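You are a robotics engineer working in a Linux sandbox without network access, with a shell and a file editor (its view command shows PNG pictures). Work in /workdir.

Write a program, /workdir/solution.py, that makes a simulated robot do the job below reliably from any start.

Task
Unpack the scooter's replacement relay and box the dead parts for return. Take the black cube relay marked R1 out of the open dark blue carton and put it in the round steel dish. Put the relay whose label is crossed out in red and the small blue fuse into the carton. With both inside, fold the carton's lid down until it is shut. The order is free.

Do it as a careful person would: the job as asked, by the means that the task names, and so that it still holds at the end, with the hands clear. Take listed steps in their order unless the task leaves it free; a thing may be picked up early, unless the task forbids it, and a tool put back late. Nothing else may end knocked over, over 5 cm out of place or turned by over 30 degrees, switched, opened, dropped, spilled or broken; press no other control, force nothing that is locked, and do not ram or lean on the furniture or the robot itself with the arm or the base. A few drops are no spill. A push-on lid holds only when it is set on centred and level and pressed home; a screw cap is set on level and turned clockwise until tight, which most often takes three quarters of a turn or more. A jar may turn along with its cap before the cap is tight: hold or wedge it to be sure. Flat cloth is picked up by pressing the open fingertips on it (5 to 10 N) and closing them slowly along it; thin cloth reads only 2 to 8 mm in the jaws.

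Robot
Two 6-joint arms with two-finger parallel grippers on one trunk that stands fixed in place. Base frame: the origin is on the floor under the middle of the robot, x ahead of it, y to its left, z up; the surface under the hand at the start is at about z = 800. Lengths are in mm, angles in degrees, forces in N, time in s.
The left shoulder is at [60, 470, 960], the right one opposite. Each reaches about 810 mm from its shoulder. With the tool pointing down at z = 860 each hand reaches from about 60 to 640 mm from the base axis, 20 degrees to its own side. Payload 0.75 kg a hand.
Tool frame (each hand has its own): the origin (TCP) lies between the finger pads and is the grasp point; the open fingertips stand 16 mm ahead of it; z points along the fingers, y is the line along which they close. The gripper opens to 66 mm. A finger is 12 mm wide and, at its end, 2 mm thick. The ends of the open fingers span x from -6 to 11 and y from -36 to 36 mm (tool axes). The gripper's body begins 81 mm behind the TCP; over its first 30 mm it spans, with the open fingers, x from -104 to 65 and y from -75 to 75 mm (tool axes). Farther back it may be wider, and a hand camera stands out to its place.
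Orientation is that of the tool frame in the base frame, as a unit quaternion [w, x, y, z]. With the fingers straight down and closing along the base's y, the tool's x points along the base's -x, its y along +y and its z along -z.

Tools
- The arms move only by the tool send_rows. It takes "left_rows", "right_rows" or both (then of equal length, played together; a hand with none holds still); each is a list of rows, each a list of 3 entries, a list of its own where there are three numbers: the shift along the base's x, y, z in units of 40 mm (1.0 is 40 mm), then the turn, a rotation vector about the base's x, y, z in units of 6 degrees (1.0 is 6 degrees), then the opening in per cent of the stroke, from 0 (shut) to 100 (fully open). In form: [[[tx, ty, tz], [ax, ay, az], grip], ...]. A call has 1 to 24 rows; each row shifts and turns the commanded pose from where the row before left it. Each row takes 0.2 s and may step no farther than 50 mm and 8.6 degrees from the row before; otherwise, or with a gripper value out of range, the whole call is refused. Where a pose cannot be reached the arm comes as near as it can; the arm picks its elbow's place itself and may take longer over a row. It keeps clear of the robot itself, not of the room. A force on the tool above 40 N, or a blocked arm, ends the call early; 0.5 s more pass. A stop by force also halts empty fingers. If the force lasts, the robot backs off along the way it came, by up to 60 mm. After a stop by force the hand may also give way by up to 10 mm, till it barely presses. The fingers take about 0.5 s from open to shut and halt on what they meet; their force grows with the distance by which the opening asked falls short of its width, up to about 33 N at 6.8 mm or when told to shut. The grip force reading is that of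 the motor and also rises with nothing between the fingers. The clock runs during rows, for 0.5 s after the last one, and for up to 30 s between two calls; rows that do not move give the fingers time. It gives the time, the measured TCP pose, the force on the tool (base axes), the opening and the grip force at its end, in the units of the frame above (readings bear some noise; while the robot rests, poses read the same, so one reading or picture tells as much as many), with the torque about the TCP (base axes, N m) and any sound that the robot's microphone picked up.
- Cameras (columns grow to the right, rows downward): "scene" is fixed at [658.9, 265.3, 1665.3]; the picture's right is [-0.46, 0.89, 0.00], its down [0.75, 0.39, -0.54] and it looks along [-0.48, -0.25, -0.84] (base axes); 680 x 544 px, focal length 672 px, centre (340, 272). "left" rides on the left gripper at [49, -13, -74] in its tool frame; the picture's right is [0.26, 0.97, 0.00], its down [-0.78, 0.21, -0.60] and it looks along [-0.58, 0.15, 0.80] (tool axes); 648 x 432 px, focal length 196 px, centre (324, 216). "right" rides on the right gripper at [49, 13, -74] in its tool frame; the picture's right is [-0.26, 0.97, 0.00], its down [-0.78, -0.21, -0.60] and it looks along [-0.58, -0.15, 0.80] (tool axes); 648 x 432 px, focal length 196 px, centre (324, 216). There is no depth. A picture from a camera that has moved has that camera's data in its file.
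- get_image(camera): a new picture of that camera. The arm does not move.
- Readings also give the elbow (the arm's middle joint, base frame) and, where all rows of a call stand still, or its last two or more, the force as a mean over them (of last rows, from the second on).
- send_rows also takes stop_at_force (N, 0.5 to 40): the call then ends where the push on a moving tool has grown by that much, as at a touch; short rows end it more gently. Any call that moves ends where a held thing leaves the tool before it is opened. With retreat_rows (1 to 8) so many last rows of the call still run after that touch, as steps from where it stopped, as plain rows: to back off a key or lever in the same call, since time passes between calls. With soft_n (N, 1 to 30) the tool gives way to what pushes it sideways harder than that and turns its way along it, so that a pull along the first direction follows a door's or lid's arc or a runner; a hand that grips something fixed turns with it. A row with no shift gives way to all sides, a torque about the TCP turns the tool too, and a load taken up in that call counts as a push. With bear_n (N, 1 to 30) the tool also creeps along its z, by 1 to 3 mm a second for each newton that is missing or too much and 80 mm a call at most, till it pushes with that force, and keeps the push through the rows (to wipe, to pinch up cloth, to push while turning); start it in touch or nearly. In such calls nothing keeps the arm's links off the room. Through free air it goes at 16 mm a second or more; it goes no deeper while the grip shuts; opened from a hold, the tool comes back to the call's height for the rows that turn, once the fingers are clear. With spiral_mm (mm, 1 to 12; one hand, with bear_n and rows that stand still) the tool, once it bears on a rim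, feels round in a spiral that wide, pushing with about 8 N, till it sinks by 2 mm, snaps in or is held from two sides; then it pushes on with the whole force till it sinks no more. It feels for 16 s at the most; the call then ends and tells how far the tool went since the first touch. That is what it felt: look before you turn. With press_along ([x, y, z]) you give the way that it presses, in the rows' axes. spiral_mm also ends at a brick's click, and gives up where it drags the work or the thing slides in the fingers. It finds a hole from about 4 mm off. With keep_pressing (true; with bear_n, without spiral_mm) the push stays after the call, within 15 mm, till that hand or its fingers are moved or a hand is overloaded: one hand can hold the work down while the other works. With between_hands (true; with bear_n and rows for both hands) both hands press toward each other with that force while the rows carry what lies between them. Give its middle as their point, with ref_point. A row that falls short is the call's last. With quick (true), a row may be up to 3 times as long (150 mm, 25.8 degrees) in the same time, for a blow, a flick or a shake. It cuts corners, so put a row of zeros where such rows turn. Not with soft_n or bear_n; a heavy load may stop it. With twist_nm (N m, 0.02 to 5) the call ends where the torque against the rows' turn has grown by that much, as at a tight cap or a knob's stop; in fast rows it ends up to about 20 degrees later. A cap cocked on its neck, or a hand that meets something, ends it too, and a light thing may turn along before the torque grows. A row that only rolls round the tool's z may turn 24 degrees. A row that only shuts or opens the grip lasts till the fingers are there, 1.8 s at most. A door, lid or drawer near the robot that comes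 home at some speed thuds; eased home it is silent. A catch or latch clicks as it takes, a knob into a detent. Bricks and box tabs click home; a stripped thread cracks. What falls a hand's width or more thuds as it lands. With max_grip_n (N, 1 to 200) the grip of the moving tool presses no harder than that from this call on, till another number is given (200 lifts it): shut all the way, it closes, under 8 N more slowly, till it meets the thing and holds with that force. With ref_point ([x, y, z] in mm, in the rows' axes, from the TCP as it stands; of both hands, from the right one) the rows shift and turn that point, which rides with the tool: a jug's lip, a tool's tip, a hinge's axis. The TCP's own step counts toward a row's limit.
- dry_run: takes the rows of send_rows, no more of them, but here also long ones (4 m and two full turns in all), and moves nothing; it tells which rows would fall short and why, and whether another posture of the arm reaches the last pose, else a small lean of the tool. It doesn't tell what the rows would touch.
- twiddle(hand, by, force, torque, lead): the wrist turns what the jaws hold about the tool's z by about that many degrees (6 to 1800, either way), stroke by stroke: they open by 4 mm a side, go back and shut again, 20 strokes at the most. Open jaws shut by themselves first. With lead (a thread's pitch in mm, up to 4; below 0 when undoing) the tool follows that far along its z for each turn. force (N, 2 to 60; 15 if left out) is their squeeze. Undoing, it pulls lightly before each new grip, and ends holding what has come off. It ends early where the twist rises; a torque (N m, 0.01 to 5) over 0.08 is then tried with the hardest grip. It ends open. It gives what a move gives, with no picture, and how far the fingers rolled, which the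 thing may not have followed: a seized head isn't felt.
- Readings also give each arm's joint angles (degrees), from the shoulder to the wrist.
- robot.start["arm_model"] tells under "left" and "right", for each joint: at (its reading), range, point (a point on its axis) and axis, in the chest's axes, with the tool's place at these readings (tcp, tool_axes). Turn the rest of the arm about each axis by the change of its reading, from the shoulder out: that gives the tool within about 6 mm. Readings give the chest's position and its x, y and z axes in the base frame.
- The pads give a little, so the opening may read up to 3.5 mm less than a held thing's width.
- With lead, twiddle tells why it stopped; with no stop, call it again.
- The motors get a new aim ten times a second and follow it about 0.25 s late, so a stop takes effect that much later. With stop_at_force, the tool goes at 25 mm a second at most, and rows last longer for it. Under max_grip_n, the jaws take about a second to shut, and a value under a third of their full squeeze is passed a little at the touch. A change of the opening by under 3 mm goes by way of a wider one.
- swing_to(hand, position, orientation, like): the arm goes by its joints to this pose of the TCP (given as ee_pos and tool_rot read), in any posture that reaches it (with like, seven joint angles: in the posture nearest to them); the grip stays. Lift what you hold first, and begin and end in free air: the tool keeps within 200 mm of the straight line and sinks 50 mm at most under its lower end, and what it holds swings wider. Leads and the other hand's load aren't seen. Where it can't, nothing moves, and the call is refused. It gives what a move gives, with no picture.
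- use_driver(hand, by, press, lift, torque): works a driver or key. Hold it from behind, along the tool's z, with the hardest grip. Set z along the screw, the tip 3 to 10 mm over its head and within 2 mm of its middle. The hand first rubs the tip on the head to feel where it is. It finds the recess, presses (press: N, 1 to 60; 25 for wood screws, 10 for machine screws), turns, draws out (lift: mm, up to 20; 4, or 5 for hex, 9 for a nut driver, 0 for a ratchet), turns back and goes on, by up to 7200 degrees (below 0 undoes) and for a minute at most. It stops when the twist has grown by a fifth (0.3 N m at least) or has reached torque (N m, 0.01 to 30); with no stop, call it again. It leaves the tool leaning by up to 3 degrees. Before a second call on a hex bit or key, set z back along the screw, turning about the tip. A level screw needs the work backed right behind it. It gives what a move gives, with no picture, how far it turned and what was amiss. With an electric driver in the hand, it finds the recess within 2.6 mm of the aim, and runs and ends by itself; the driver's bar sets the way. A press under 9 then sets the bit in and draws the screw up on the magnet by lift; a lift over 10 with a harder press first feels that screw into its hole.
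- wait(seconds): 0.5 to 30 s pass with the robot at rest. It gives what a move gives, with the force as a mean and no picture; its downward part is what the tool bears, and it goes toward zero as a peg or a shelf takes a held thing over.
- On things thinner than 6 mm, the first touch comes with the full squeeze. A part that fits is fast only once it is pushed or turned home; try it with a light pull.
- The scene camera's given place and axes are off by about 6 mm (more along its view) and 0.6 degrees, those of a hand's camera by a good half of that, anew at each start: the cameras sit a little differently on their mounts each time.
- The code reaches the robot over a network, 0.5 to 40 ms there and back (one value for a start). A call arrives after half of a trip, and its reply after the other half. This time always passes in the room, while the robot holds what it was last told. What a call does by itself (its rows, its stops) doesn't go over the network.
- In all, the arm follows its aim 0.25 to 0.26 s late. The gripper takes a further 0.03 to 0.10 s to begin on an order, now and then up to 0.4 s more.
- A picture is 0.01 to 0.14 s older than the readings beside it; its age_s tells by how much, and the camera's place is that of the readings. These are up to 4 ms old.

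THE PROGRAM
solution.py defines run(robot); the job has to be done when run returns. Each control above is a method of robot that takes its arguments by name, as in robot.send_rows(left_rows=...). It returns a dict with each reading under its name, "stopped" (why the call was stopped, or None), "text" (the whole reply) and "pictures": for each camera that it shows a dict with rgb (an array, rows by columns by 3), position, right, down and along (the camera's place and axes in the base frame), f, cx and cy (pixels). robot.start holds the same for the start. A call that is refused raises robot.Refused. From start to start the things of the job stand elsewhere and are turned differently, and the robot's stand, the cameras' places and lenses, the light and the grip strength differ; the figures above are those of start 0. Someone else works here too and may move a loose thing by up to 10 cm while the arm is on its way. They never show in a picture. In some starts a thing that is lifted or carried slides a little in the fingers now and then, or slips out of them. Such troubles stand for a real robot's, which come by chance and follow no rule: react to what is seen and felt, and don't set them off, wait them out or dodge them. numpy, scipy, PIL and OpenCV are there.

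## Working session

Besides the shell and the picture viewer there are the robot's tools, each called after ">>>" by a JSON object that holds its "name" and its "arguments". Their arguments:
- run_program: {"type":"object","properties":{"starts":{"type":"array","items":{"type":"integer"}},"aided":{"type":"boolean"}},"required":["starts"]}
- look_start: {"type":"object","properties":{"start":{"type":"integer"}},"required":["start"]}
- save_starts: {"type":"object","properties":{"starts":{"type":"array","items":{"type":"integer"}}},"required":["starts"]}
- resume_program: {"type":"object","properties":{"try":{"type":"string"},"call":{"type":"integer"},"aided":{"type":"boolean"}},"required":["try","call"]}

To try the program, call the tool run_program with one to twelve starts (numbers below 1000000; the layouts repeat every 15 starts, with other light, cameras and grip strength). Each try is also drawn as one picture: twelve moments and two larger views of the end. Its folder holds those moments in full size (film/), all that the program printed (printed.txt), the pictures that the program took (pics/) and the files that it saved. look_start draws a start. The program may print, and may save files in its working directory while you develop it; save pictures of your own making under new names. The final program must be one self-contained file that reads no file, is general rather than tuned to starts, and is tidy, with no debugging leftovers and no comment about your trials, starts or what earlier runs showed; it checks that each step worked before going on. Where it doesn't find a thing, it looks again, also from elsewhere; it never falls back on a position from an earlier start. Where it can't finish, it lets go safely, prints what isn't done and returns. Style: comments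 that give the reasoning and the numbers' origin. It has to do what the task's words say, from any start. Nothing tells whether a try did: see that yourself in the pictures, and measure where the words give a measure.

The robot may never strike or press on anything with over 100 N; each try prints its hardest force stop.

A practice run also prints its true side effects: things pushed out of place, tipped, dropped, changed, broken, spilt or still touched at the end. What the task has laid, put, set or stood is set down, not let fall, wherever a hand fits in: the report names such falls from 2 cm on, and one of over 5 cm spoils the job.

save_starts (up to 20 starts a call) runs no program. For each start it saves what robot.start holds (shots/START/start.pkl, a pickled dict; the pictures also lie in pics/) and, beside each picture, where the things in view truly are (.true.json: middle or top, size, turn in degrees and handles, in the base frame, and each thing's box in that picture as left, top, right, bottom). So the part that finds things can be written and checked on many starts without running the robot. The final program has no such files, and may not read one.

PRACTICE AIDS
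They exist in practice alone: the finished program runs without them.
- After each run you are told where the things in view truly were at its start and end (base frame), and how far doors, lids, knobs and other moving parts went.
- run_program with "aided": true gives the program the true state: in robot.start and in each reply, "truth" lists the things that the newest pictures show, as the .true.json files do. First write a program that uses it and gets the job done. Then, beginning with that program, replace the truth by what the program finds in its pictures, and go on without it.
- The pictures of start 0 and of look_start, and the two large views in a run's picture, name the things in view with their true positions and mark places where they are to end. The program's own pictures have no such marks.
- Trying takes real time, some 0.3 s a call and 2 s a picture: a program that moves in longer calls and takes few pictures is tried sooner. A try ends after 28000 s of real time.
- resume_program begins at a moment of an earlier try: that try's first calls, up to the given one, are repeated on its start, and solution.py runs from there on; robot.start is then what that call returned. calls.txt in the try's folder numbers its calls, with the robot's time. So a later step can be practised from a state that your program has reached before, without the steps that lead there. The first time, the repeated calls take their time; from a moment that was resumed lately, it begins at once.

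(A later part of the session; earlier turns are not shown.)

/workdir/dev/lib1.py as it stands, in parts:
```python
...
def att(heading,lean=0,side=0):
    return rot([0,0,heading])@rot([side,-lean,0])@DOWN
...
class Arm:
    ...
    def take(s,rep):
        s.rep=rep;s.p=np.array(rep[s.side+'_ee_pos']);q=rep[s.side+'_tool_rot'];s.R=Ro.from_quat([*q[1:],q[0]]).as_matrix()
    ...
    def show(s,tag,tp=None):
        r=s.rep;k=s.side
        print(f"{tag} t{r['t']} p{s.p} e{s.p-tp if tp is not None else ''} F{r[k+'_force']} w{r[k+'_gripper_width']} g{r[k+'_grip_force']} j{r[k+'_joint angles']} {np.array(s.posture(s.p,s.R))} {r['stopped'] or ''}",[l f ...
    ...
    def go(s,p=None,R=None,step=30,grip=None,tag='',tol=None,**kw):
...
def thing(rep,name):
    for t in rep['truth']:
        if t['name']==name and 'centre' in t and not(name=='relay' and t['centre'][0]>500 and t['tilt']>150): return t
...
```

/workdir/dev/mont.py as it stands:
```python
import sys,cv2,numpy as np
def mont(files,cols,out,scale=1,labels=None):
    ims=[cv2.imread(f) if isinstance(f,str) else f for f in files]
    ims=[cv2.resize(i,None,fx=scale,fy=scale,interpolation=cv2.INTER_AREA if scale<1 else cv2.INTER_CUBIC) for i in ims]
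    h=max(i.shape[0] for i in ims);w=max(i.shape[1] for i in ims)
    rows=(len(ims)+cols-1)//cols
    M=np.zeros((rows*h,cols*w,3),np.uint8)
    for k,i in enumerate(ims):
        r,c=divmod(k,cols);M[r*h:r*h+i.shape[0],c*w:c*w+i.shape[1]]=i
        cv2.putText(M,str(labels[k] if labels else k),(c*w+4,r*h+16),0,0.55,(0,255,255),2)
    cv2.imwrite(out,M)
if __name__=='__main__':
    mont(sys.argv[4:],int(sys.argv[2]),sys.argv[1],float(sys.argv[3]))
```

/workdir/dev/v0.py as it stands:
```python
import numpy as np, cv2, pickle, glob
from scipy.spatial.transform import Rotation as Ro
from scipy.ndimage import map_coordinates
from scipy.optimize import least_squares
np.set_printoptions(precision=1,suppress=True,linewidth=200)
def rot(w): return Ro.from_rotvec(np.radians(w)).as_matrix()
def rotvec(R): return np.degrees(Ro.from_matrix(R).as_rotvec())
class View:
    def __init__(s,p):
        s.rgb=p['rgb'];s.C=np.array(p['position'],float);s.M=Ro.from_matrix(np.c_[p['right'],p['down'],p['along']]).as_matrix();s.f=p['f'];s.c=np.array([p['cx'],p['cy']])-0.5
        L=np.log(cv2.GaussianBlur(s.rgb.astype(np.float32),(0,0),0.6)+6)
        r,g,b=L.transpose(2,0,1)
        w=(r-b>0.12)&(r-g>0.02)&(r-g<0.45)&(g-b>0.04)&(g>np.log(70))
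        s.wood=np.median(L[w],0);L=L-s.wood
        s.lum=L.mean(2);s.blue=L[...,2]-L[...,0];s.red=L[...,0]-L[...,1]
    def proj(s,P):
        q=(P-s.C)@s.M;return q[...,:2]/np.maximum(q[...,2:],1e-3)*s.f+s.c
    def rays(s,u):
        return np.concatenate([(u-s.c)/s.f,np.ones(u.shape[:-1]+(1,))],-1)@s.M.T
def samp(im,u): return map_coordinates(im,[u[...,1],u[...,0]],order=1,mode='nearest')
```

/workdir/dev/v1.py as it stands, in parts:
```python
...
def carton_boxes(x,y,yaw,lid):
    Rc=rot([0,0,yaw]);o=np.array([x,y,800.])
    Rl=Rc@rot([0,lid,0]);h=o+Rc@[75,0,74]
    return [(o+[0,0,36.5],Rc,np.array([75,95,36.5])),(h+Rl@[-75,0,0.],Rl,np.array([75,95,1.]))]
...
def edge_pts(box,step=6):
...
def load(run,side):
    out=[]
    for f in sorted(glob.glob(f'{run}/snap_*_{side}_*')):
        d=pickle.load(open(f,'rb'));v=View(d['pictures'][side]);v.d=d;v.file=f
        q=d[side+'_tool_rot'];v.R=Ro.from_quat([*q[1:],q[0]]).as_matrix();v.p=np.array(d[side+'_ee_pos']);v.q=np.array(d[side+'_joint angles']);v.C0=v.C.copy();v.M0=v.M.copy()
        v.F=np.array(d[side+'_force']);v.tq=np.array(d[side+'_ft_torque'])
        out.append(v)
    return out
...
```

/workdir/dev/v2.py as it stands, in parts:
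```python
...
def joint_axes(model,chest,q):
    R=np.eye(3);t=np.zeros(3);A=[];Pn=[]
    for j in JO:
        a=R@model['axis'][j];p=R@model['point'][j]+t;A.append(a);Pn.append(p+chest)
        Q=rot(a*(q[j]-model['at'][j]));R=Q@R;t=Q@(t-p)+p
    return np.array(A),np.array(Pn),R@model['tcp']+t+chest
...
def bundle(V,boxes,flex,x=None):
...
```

View /workdir/dev/m1.png

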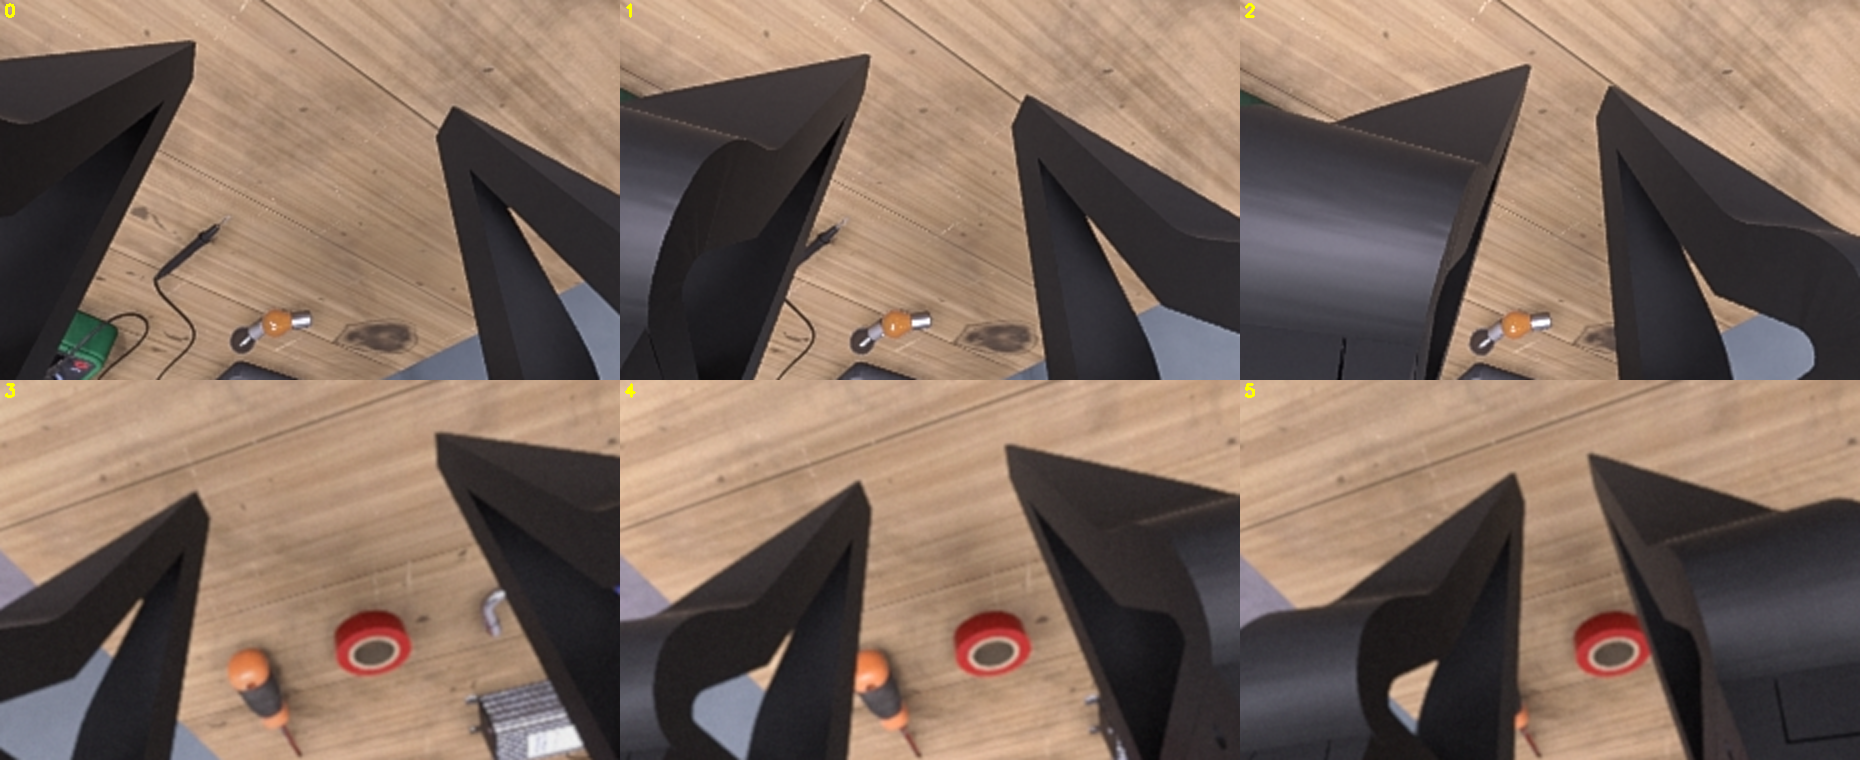

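```bash
cd /workdir; cat > dev/v3.py <<'E'
from v1 import *
from scipy.sparse import lil_matrix
def prep(d,side):
    v=View(d['pictures'][side]);q=d[side+'_tool_rot'];R=Ro.from_quat([*q[1:],q[0]]).as_matrix()
    s=1 if side=='left' else -1
    v.C0=np.array([49,-12.75*s,-74.4]);v.M0=R.T@v.M;v.w=d[side+'_gripper_width'];v.side=side;v.Cg=R.T@(v.C-d[side+'_ee_pos']);return v
def pts(g,w):
    xb,xc,zt,y0,xa,ya,t,xd,yd=g
    P=[];T=[];I=[]
    for s in (1,-1):
        A,B,C,C2,D=[np.array([x,s*(w/2+y),z]) for x,y,z in ((xa,ya,-50),(xb,y0,zt),(xc,y0,zt),(xc,y0+t,zt),(xd,yd,-40))]
        for a,b,n in ((A,B,16),(B,C,5),(C2,D,16)):
            u=(np.arange(n)+.7)/(n+.4);P.append(a+u[:,None]*(b-a));T.append(np.tile((b-a)*s/np.linalg.norm(b-a),(n,1)))
    return np.concatenate(P),np.concatenate(T)
def setm(v,x): v.C=v.C0+x[:3];v.M=rot(x[3:])@v.M0
def fm(v,g,search):
    P,T=pts(g,v.w);u=v.proj(P);t=v.proj(P+T)-u;n=np.c_[t[:,1],-t[:,0]];n/=np.linalg.norm(n,axis=1)[:,None]
    s=np.arange(-search-4,search+4.1,.5);U=u[:,None]+n[:,None]*s[:,None]
    B=samp(v.blue,U);L=samp(v.lum,U);G=np.exp(L)
    ins=(B<.6)*(L<-.8);out=np.clip((L+.8)/.3,0,1)
    k=8;grad=G[:,k+2:-k+2]-G[:,k-2:-k-2]
    sc=np.minimum(ins[:,:-2*k],ins[:,2:-2*k+2])*np.minimum(out[:,2*k:],out[:,2*k-2:-2])*grad*np.exp(-.5*(s[k:-k]/search)**2)
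    i=sc.argmax(1);r=np.arange(len(P));ok=(sc[r,i]>.08)&(i>0)&(i<sc.shape[1]-1)
    i=np.clip(i,1,sc.shape[1]-2);a,b,c=grad[r,i-1],grad[r,i],grad[r,i+1]
    d=s[k:-k][i]+.5*np.clip(.5*(a-c)/np.minimum(a-2*b+c,-1e-6),-1,1)
    return ok,n[ok],(u+n*d[:,None])[ok]
groups={}
for s in range(40):
    d=pickle.load(open(f'shots/{s}/start.pkl','rb'))
    for side in ('left','right'): groups[s,side]=[prep(d,side)]
for side in ('left','right'):
    groups[1,side]+=[prep(pickle.load(open(f,'rb')),side) for f in sorted(glob.glob(f'runs/006_start1/snap*{side}*'))]
    for s in (0,1,13): groups[s,side]+=[prep(pickle.load(open(f,'rb')),side) for f in sorted(glob.glob(f'runs/005_start{s}/snap*{side}*'))[::3]]
print(np.mean([groups[s,'left'][0].Cg for s in range(40)],0).round(2).tolist(),np.std([groups[s,'left'][0].Cg for s in range(40)],0).tolist())
g=np.array([-3,8,11,0,-9,0,1,22,20.]);X={k:np.zeros(6) for k in groups}
sd=np.r_[4,4,4,.3,.3,.3]
def vres(v,g,x):
    setm(v,x);ok,n,u=v.m;return ((v.proj(pts(g,v.w)[0][ok])-u)*n).sum(1)
for it,search in enumerate((20,12,6,4,3,3)):
    for k,V in groups.items():
        for v in V: setm(v,X[k]);v.m=fm(v,g,search)
    K=list(groups)
    def res(z):
        return np.concatenate([np.concatenate([vres(v,z[:9],z[9+6*i:15+6*i]) for v in groups[k]]+[z[9+6*i:15+6*i]/sd*.4]) for i,k in enumerate(K)]+[(z[:9]-g)/20])
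    z0=np.r_[g,np.concatenate([X[k] for k in K])]
    N=[sum(v.m[0].sum() for v in groups[k])+6 for k in K];Sp=lil_matrix((sum(N)+9,len(z0)));Sp[:,:9]=1;o=0
    for i,n in enumerate(N): Sp[o:o+n,9+6*i:15+6*i]=1;o+=n
    r=least_squares(res,z0,jac_sparsity=Sp,loss='soft_l1',f_scale=max(search/8,.4),max_nfev=25,x_scale='jac');g=r.x[:9]
    for i,k in enumerate(K): X[k]=r.x[9+6*i:15+6*i]
    print(g.round(2).tolist(),np.median(abs(r.fun)),len(r.fun))
A=np.array([X[k] for k in K]);print(A.mean(0),A.std(0))
for s in (0,1,13):
    for side in ('left','right'): print(s,side,X[s,side])
print(np.array([X[k][:3]@groups[k][0].M0 for k in K]).std(0),abs(np.array([X[k][:3]@groups[k][0].M0 for k in K])).max(0))
E
time python3 dev/v3.py
```

```text
[48.53, -12.92, -74.05] [0.3995376779787079, 0.37924736045681917, 0.2906869637114586]
[-2.1, 8.72, 13.69, 0.2, -22.02, 5.78, 3.26, 20.25, 24.98] 0.33829610612548133 6213
[-1.68, 8.37, 16.97, 0.13, -24.94, 6.72, 2.62, 20.22, 26.74] 0.19302385738550643 6285
[-1.53, 7.99, 16.87, 0.11, -25.36, 6.71, 3.1, 20.13, 26.37] 0.14459427197923522 6180
[-1.54, 7.94, 16.62, 0.1, -25.39, 6.7, 3.22, 19.93, 26.47] 0.1286844964043357 6116
[-1.61, 7.88, 16.54, 0.1, -25.48, 6.69, 3.15, 19.75, 26.61] 0.11759203988638048 6041
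[-1.62, 7.87, 16.53, 0.1, -25.51, 6.7, 3.13, 19.72, 26.64] 0.1151933621849825 6036
[ 0.1  0.2  0.1 -0.   0.   0. ] [2.7 2.1 3.6 0.2 0.2 0.3]
0 left [ 3.5  0.1 -0.7 -0.1  0.  -0.1]
0 right [-6.  -0.4  6.7  0.1 -0.2  0.2]
1 left [-0.6 -3.3  1.5  0.2  0.1  0. ]
1 right [ 6.  -1.7 -4.6 -0.3  0.1 -0.1]
13 left [-2.8  2.7  4.3 -0.4 -0.1 -0. ]
13 right [ 3.5  0.7 -5.   0.4 -0.1  0.8]
[2.2 2.  3.9] [ 5.7  5.5 10.9]
real	0m37.855s
user	0m36.826s
sys	0m1.004s
```

```bash
cd /workdir; cat > solution.py <<'E'
import sys; sys.path.insert(0,'/workdir/dev')
from lib1 import *
def run(robot):
    out=sys.stdout;sys.stdout=open('log.txt','w',buffering=1)
    L=Arm(robot,'left');R=Arm(robot,'right')
    c=np.array(thing(robot.start,'controller carton')['centre']);c[2]=0
    R.go([250,-300,1080],att(-90,0),tag='away')
    L.go([230,250,1080],att(90,0),tag='turn')
    L.go([300,200,900],att(0,0),tag='turn',grip=50)
    def rows(A,d,n,tag,**kw):
        A.take(robot.send_rows(**{A.side+'_rows':[[list(np.array(d)/40),[0,0,0],A.grip]]*n},**kw));A.show(tag)
    L.go([300,200,845],tag='low',step=15)
    for i in range(12): rows(L,[0,0,-3.5],1,'step')
    for i in range(5): rows(L,[0,0,3.5],1,'up')
    L.go([300,200,870],tag='up');L.go([300,200,835],tag='low',step=15)
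    rows(L,[0,0,-3],12,'stop4',stop_at_force=4);rows(L,[0,0,0],3,'still')
    rows(L,[0,0,0],3,'still')
    rows(L,[0,0,10],3,'up30')
    rows(L,[0,0,-7],3,'dn21')
    rows(L,[0,0,0],10,'bear2',bear_n=2);rows(L,[0,0,0],3,'still')
    rows(L,[0,0,10],3,'up30')
    L.go([300,200,1060],tag='up',grip=0)
    y=c[1]+65
    def lid(tag):
        rep=robot.get_image(camera='scene');print('   lid',[(t['now'],t['pivot']) for t in rep['truth'] if t['name']=='carton lid'])
    L.go([c[0]+120,y+130,1050],att(0,0,-25),tag='beside')
    L.go([c[0]+125,y+100,1010],att(0,0,-25),tag='beside',tol=4)
    L.go([c[0]+125,y,1010],att(0,0,-25),tag='behind',tol=4);lid('')
    for th in (90,80,70,55,40,25,12,5,0,-3):
        t=np.radians(th);side=-25*max(th,0)/90
        Rr=att(0,0,side);tip=np.array([c[0]+75-125*np.cos(t)+10*np.sin(t),c[1]+20+45*max(th,0)/90,875+125*np.sin(t)])
        L.go(tip-16*Rr[:,2],Rr,tag=f'th{th}',step=8);lid('')
    L.go(L.p+[0,0,60],tag='off');robot.wait(seconds=3);lid('')
    L.go([c[0],c[1]+170,930],att(0,0),tag='side');L.go([c[0]-30,c[1]+150,850],tag='side',tol=4)
    for i in range(8): rows(L,[0,-5,0],2,'push')
    lid('')
    L.go(L.p+[0,40,0])
E
```

```text
(no output)
```

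>>> {"name": "run_program", "arguments": {"starts": [9], "aided": true}}

```text
start 9: the program ran to its end; ended at 74 s after 74 calls; force stops 0; side effects: none; picture: runs/008_start9/film.png
truly, at the start (base frame, mm): relay middle [340.0, 0.0, 824.0], turned -90.0 degrees; steel dish middle [362.0, 307.0, 812.0], turned -2.0 degrees; crossed-out relay middle [355.0, -253.0, 820.0], turned -12.0 degrees; controller carton top [340.0, 0.0, 804.0], turned -90.0 degrees; blown fuse middle [297.0, -180.0, 802.0], turned -90.0 degrees; controller carton middle [340.0, 0.0, 836.0], turned -90.0 degrees; carton lid middle [422.0, 0.0, 949.0], turned to 95.0 degrees (shut 0.0, open 170.0); blue ring lug middle [491.0, -126.0, 803.0], turned -85.0 degrees; relay middle [530.0, 130.0, 820.0], turned -76.0 degrees; relay middle [510.0, 0.0, 820.0], turned -40.0 degrees; green ring lug middle [525.0, -114.0, 803.0], turned -89.0 degrees; yellow ring lug middle [559.0, -102.0, 803.0], turned -93.0 degrees; lead battery middle [540.0, 340.0, 851.0], turned 2.0 degrees
truly, at the end (base frame, mm): relay middle [342.0, -46.0, 824.0], turned -88.0 degrees; steel dish middle [362.0, 307.0, 812.0], turned -2.0 degrees; crossed-out relay middle [355.0, -253.0, 820.0], turned -12.0 degrees; controller carton top [342.0, -46.0, 804.0], turned -88.0 degrees; blown fuse middle [297.0, -180.0, 802.0], turned -90.0 degrees; controller carton middle [342.0, -46.0, 836.0], turned -88.0 degrees; carton lid middle [342.0, -46.0, 874.0], turned to -0.0 degrees (shut 0.0, open 170.0); relay middle [530.0, 130.0, 820.0], turned -76.0 degrees; relay middle [510.0, 0.0, 820.0], turned -40.0 degrees; car fuse middle [587.0, 199.0, 802.0], turned -60.0 degrees; blue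 ring lug middle [491.0, -126.0, 803.0], turned -85.0 degrees; black ring lug middle [595.0, 8.0, 803.0], turned -90.0 degrees; green ring lug middle [525.0, -114.0, 803.0], turned -89.0 degrees; red ring lug middle [623.0, 68.0, 803.0], turned -90.0 degrees; left bench drawer middle [355.0, 390.0, 684.0], slid to 0.0 (shut 0.0, open 320.0); lead battery middle [540.0, 340.0, 851.0], turned 2.0 degrees
truly, parts that move: carton lid turns from 0 (shut) to 170 (open) degrees: 95 at the start, -0 to 95 on the way, -0 at the end; right bench drawer slides from 0 (shut) to 320 (open) mm: 0 at the start, 0 to 0 on the way, 0 at the end; left bench drawer slides from 0 (shut) to 320 (open) mm: 0 at the start, 0 to 0 on the way, 0 at the end; tester power switch turns from -16 (shut) to 16 (open) degrees: -16 at the start, -16 to -16 on the way, -16 at the end; relay test button slides from 0 (shut) to 4 (open) mm: -0 at the start, -0 to -0 on the way, -0 at the end
```

```bash
cd /workdir; sed -E 's/ j\[[^]]*\] \[[^]]*\]//; s/ w[0-9.]+ g[0-9.]+//' runs/008_start9/log.txt | cut -c1-260
```

```text
away t3.0 p[ 251.7 -298.4 1082. ] e[1.7 1.6 2. ] F[9.1, 8.6, 8.3]  
turn t5.9 p[ 230.   249.1 1081.5] e[ 0.  -0.9  1.5] F[6.0, -9.8, 6.7]  
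turn t8.8 p[296.1 204.6 904.8] e[-3.9  4.6  4.8] F[-2.2, 2.0, 3.8]  
low t10.4 p[303.  199.6 847.1] e[ 3.  -0.4  2.1] F[1.4, -2.8, 5.9]  
step t11.1 p[303.1 199.7 842.9] e F[1.4, -2.4, 6.5]  
step t11.9 p[303.3 199.5 839.5] e F[1.6, -0.9, 6.3]  
step t12.6 p[302.9 198.1 835.1] e F[2.3, -3.0, 5.6]  
step t13.4 p[302.6 198.6 831.2] e F[1.8, -3.2, 5.6]  
step t14.1 p[302.  199.1 828.7] e F[1.4, -2.3, 5.4]  
step t14.8 p[301.7 199.5 825.8] e F[2.1, -2.6, 5.6]  
step t15.6 p[301.4 200.  822. ] e F[1.5, -2.3, 6.5]  
step t16.3 p[301.8 199.6 817.8] e F[1.5, -2.1, 5.2]  
step t17.1 p[301.9 199.5 816.9] e F[-3.5, 3.6, 10.9]  
step t17.8 p[302.1 199.2 816.7] e F[-4.8, 5.8, 17.7]  
step t18.5 p[302.3 198.8 816.5] e F[-4.5, 4.5, 27.5]  
step t19.3 p[302.5 198.4 816.4] e F[-7.1, 8.6, 37.9]  
up t20.0 p[302.5 198.5 816.4] e F[-8.2, 11.3, 29.1]  
up t20.8 p[302.3 198.8 816.5] e F[-7.0, 8.6, 21.3]  
up t21.5 p[302.2 199.1 816.6] e F[-6.1, 6.2, 15.1]  
up t22.2 p[302.  199.5 816.8] e F[-3.5, 4.8, 4.1]  
up t23.0 p[301.6 199.9 816.9] e F[0.0, 1.2, 0.7]  
up t23.9 p[297.7 203.2 858.2] e[ -2.3   3.2 -11.8] F[-0.5, 1.1, -8.2]  
low t24.8 p[303.2 197.1 848.5] e[ 3.2 -2.9 13.5] F[-3.4, 3.5, 3.8]  
stop4 t26.1 p[303.3 197.1 844.5] e F[0.2, 1.0, -3.2] stopped in row 3 (left hand): the force on the tool changed by as much as was asked; the commanded pose now lies on the row's line, as far along as the tool got ["stopped in row 3 (left hand): the force on t
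still t27.2 p[303.2 197.2 844.5] e F[3.5, -1.5, -2.3]  
still t28.3 p[303.1 197.2 844.5] e F[2.5, -2.4, -2.7]  
up30 t29.5 p[299.4 199.8 868.1] e F[0.2, 1.9, -9.3]  
dn21 t30.7 p[303.6 195.6 862.8] e F[1.7, -1.3, 5.9]  
bear2 t33.2 p[303.4 195.4 853.7] e F[0.7, 0.0, 6.1]  
still t34.4 p[303.3 195.4 853.5] e F[1.6, -0.5, 5.8]  
up30 t35.5 p[298.7 200.  867.7] e F[0.2, 1.3, -9.6]  
up t37.5 p[ 306.4  192.9 1061.4] e[ 6.4 -7.1  1.4] F[-0.8, -0.6, -7.7]  
beside t39.2 p[ 455.2  198.4 1056.1] e[-4.8  3.4  6.1] F[-13.4, 6.5, -5.2]  
beside t40.1 p[ 466.1  167.5 1013.9] e[1.1 2.5 3.9] F[-11.3, 6.6, -2.2]  
beside t40.9 p[ 465.7  164.2 1009. ] e[ 0.7 -0.8 -1. ] F[-11.9, 8.1, -2.0]  
behind t42.2 p[ 464.9   64.1 1007.3] e[-0.1 -0.9 -2.7] F[-17.3, 13.5, -5.6]  
   lid [(95.0, [415.0, 0.0, 874.0])]
th90 t44.0 p[430.1  70.2 998.5] e[  5.1  -1.6 -16. ] F[18.0, -15.1, 4.5]  
   lid [(86.6, [415.0, 0.0, 874.0])]
th80 t45.4 p[ 402.    65.4 1014.7] e[-1.1 -0.7  1.8] F[16.3, -14.4, 4.4]  
   lid [(78.9, [415.0, 0.0, 874.0])]
th70 t46.6 p[ 383.4   58.9 1010. ] e[ 1.8 -1.4  2.5] F[12.9, -13.5, 1.4]  
   lid [(72.0, [415.0, 0.0, 874.0])]
th55 t48.2 p[349.9  52.8 993. ] e[-1.6  1.1  0.2] F[14.3, -16.1, 4.0]  
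   lid [(56.3, [415.0, 0.0, 874.0])]
th40 t49.8 p[324.7  44.6 981.6] e[-1.   1.5 10.6] F[7.9, -8.1, 4.9]  
   lid [(44.5, [415.0, 0.0, 874.0])]
th25 t51.6 p[304.8  35.4 949.2] e[-1.1  1.   5.5] F[-2.2, 3.3, 1.8]  
   lid [(27.4, [415.0, 0.0, 874.0])]
th12 t53.2 p[293.8  27.9 914.6] e[-1.   1.  -2.4] F[-8.9, 16.2, -2.3]  
   lid [(10.7, [415.0, 0.0, 874.0])]
th5 t54.2 p[289.9  25.6 901.2] e[-1.4  2.7 -0.7] F[-6.9, 16.5, -2.1]  
   lid [(4.5, [415.0, 0.0, 874.0])]
th0 t55.2 p[291.4  17.6 891.7] e[ 1.4 -2.4  0.7] F[-9.4, 18.0, -2.9]  ['heard: thud']
   lid [(0.3, [415.0, 0.0, 874.0])]
th-3 t56.0 p[291.4  17.5 890.9] e[ 1.8 -2.5  6.4] F[5.3, -11.1, 13.4]  
   lid [(-0.0, [415.0, 0.0, 874.0])]
off t57.0 p[290.1  20.3 923.9] e[ -1.3   2.8 -27. ] F[-0.1, -0.3, -7.5]  
   lid [(-0.0, [415.0, 0.0, 874.0])]
side t62.3 p[340.2 167.4 941.7] e[ 0.2 -2.6 11.7] F[11.1, -11.8, 1.3]  
side t63.6 p[311.  151.1 866.9] e[ 1.   1.1 16.9] F[1.6, -1.1, 5.4]  
side t64.4 p[306.8 151.9 846.4] e[-3.2  1.9 -3.6] F[-7.3, 9.9, 2.9]  
side t65.1 p[308.9 148.3 849.1] e[-1.1 -1.7 -0.9] F[-9.1, 10.5, -0.6]  
push t66.0 p[311.8 139.7 848.5] e F[-7.7, 11.3, 1.3]  
push t67.0 p[311.8 131.  848.1] e F[-7.3, 11.9, 0.4]  
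push t67.9 p[310.9 121.4 848.3] e F[-8.2, 12.2, 1.0]  
push t68.9 p[312.  111.1 848.9] e F[-8.1, 13.2, 1.5]  
push t69.8 p[311.6 100.2 848.8] e F[-8.5, 13.1, 0.9]  
push t70.7 p[312.   90.1 849.2] e F[-8.8, 13.4, 0.9]  
push t71.7 p[311.5  80.6 847.7] e F[-8.5, 14.4, 1.0]  
push t72.6 p[312.   70.7 847.8] e F[-8.2, 15.2, 1.6]  
   lid [(-0.0, [417.0, -44.0, 874.0])]
 t73.6 p[308.7 109.1 836.1] e[ -3.3  -1.6 -11.7] F[9.9, -14.5, -3.1]  
```

```bash
cd /workdir; cat > dev/v4.py <<'E'
from v2 import *
from mont import mont
ims=[]
def face(v,o,a,b,n=160,half=20):
    g=(np.arange(n)+.5)/n*2*half-half
    P=o+g[None,:,None]*a+g[:,None,None]*b
    return cv2.remap(v.rgb[...,::-1],v.proj(P).astype(np.float32),None,cv2.INTER_CUBIC)
best={}
for run in ('runs/005_start0','runs/005_start1','runs/005_start13'):
    S=pickle.load(open(run+'/start.pkl','rb'))
    T=lambda n:[t for t in S['truth'] if t['name']==n and 'centre' in t and t['tilt']<100][0]
    c=T('controller carton')['centre'];boxes=carton_boxes(c[0],c[1],0,95)
    for side in ('left','right'):
        V=load(run,side)
        for v in V: v.A,v.Pn,v.fk=joint_axes(S['arm_model'][side],np.array(S['chest position']),v.q)
        bundle(V,boxes,0)
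        for n in ('relay','crossed-out relay'):
            t=T(n);R=rot([0,0,t['yaw']]);top=np.array([*t['centre'][:2],t['foot_top_z'][1]]);mid=top-[0,0,14.5]
            for k,(o,a,b) in enumerate([(top,R[:,0],-R[:,1])]+[(mid+nn*14.5,np.cross([0,0,1],nn),np.array([0,0,-1.])) for nn in (R[:,0],R[:,1],-R[:,0],-R[:,1])]):
                nn=np.cross(b,a)
                for v in V:
                    d=v.C-o;q=(d@nn)/np.linalg.norm(d)**3;u=v.proj(o)
                    if q>0 and 20<u[0]<630 and 15<u[1]<230 and (o-v.C)@v.M[:,2]>0: best.setdefault((n,k),[]).append((q,face(v,o,a,b)))
for k in sorted(best):
    b=sorted(best[k],key=lambda x:-x[0])[:5];ims+=[x[1] for x in b]+[np.zeros((160,160,3),np.uint8)]*(5-len(b))
mont(ims,10,'dev/m1.png',1)
E
python3 dev/v4.py
```

```text
(no output)
```

View /workdir/dev/m1.png

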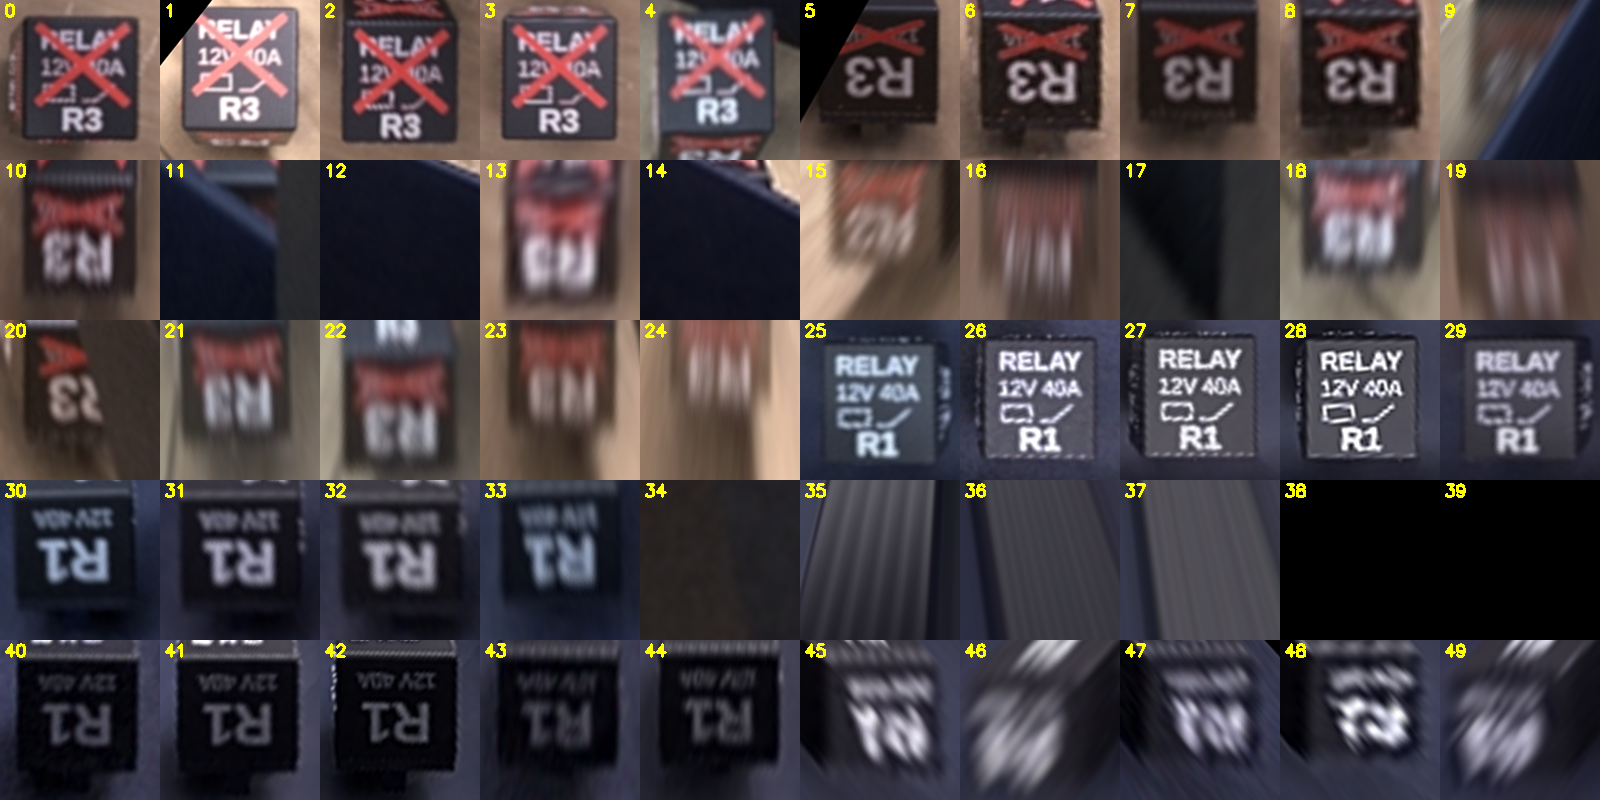

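```bash
cd /workdir; cat > dev/v5.py <<'E'
from v1 import *
from mont import mont
ims=[]
def boxe(lo,hi):
    lo,hi=np.array(lo,float),np.array(hi,float);P,_=edge_pts(((lo+hi)/2,np.eye(3),(hi-lo)/2),3);return P
G=[(boxe([-32,-75,-111],[32,75,-81]),(0,255,255)),(boxe([-110,-28,-150],[-32,28,-81]),(0,255,0)),(boxe([32,-28,-111],[65,28,-81]),(255,0,255)),(boxe([-40,-35,-235],[40,35,-111]),(255,255,0))]
G.append((np.array([[3,s*34,16] for s in(1,-1)]+[[0,0,0]],float),(0,0,255)))
for s,side in ((6,'left'),(6,'right'),(11,'right'),(1,'right'),(14,'left'),(10,'right')):
    d=pickle.load(open(f'shots/{s}/start.pkl','rb'));v=View(d['pictures']['scene'])
    q=d[side+'_tool_rot'];R=Ro.from_quat([*q[1:],q[0]]).as_matrix();p=np.array(d[side+'_ee_pos'])
    im=cv2.resize((255*(v.rgb[...,::-1]/255.)**.6).astype(np.uint8),None,fx=2.5,fy=2.5,interpolation=cv2.INTER_CUBIC)
    for P,c in G:
        for u in v.proj(p+P@R.T): cv2.circle(im,tuple(np.round(u*2.5).astype(int)),1 if len(P)>5 else 4,c,-1)
    u=v.proj(p-90*R[:,2])*2.5;ims.append(cv2.getRectSubPix(im,(600,600),tuple(u)))
mont(ims,3,'dev/m1.png',.9)
E
python3 dev/v5.py
```

```text
(no output)
```

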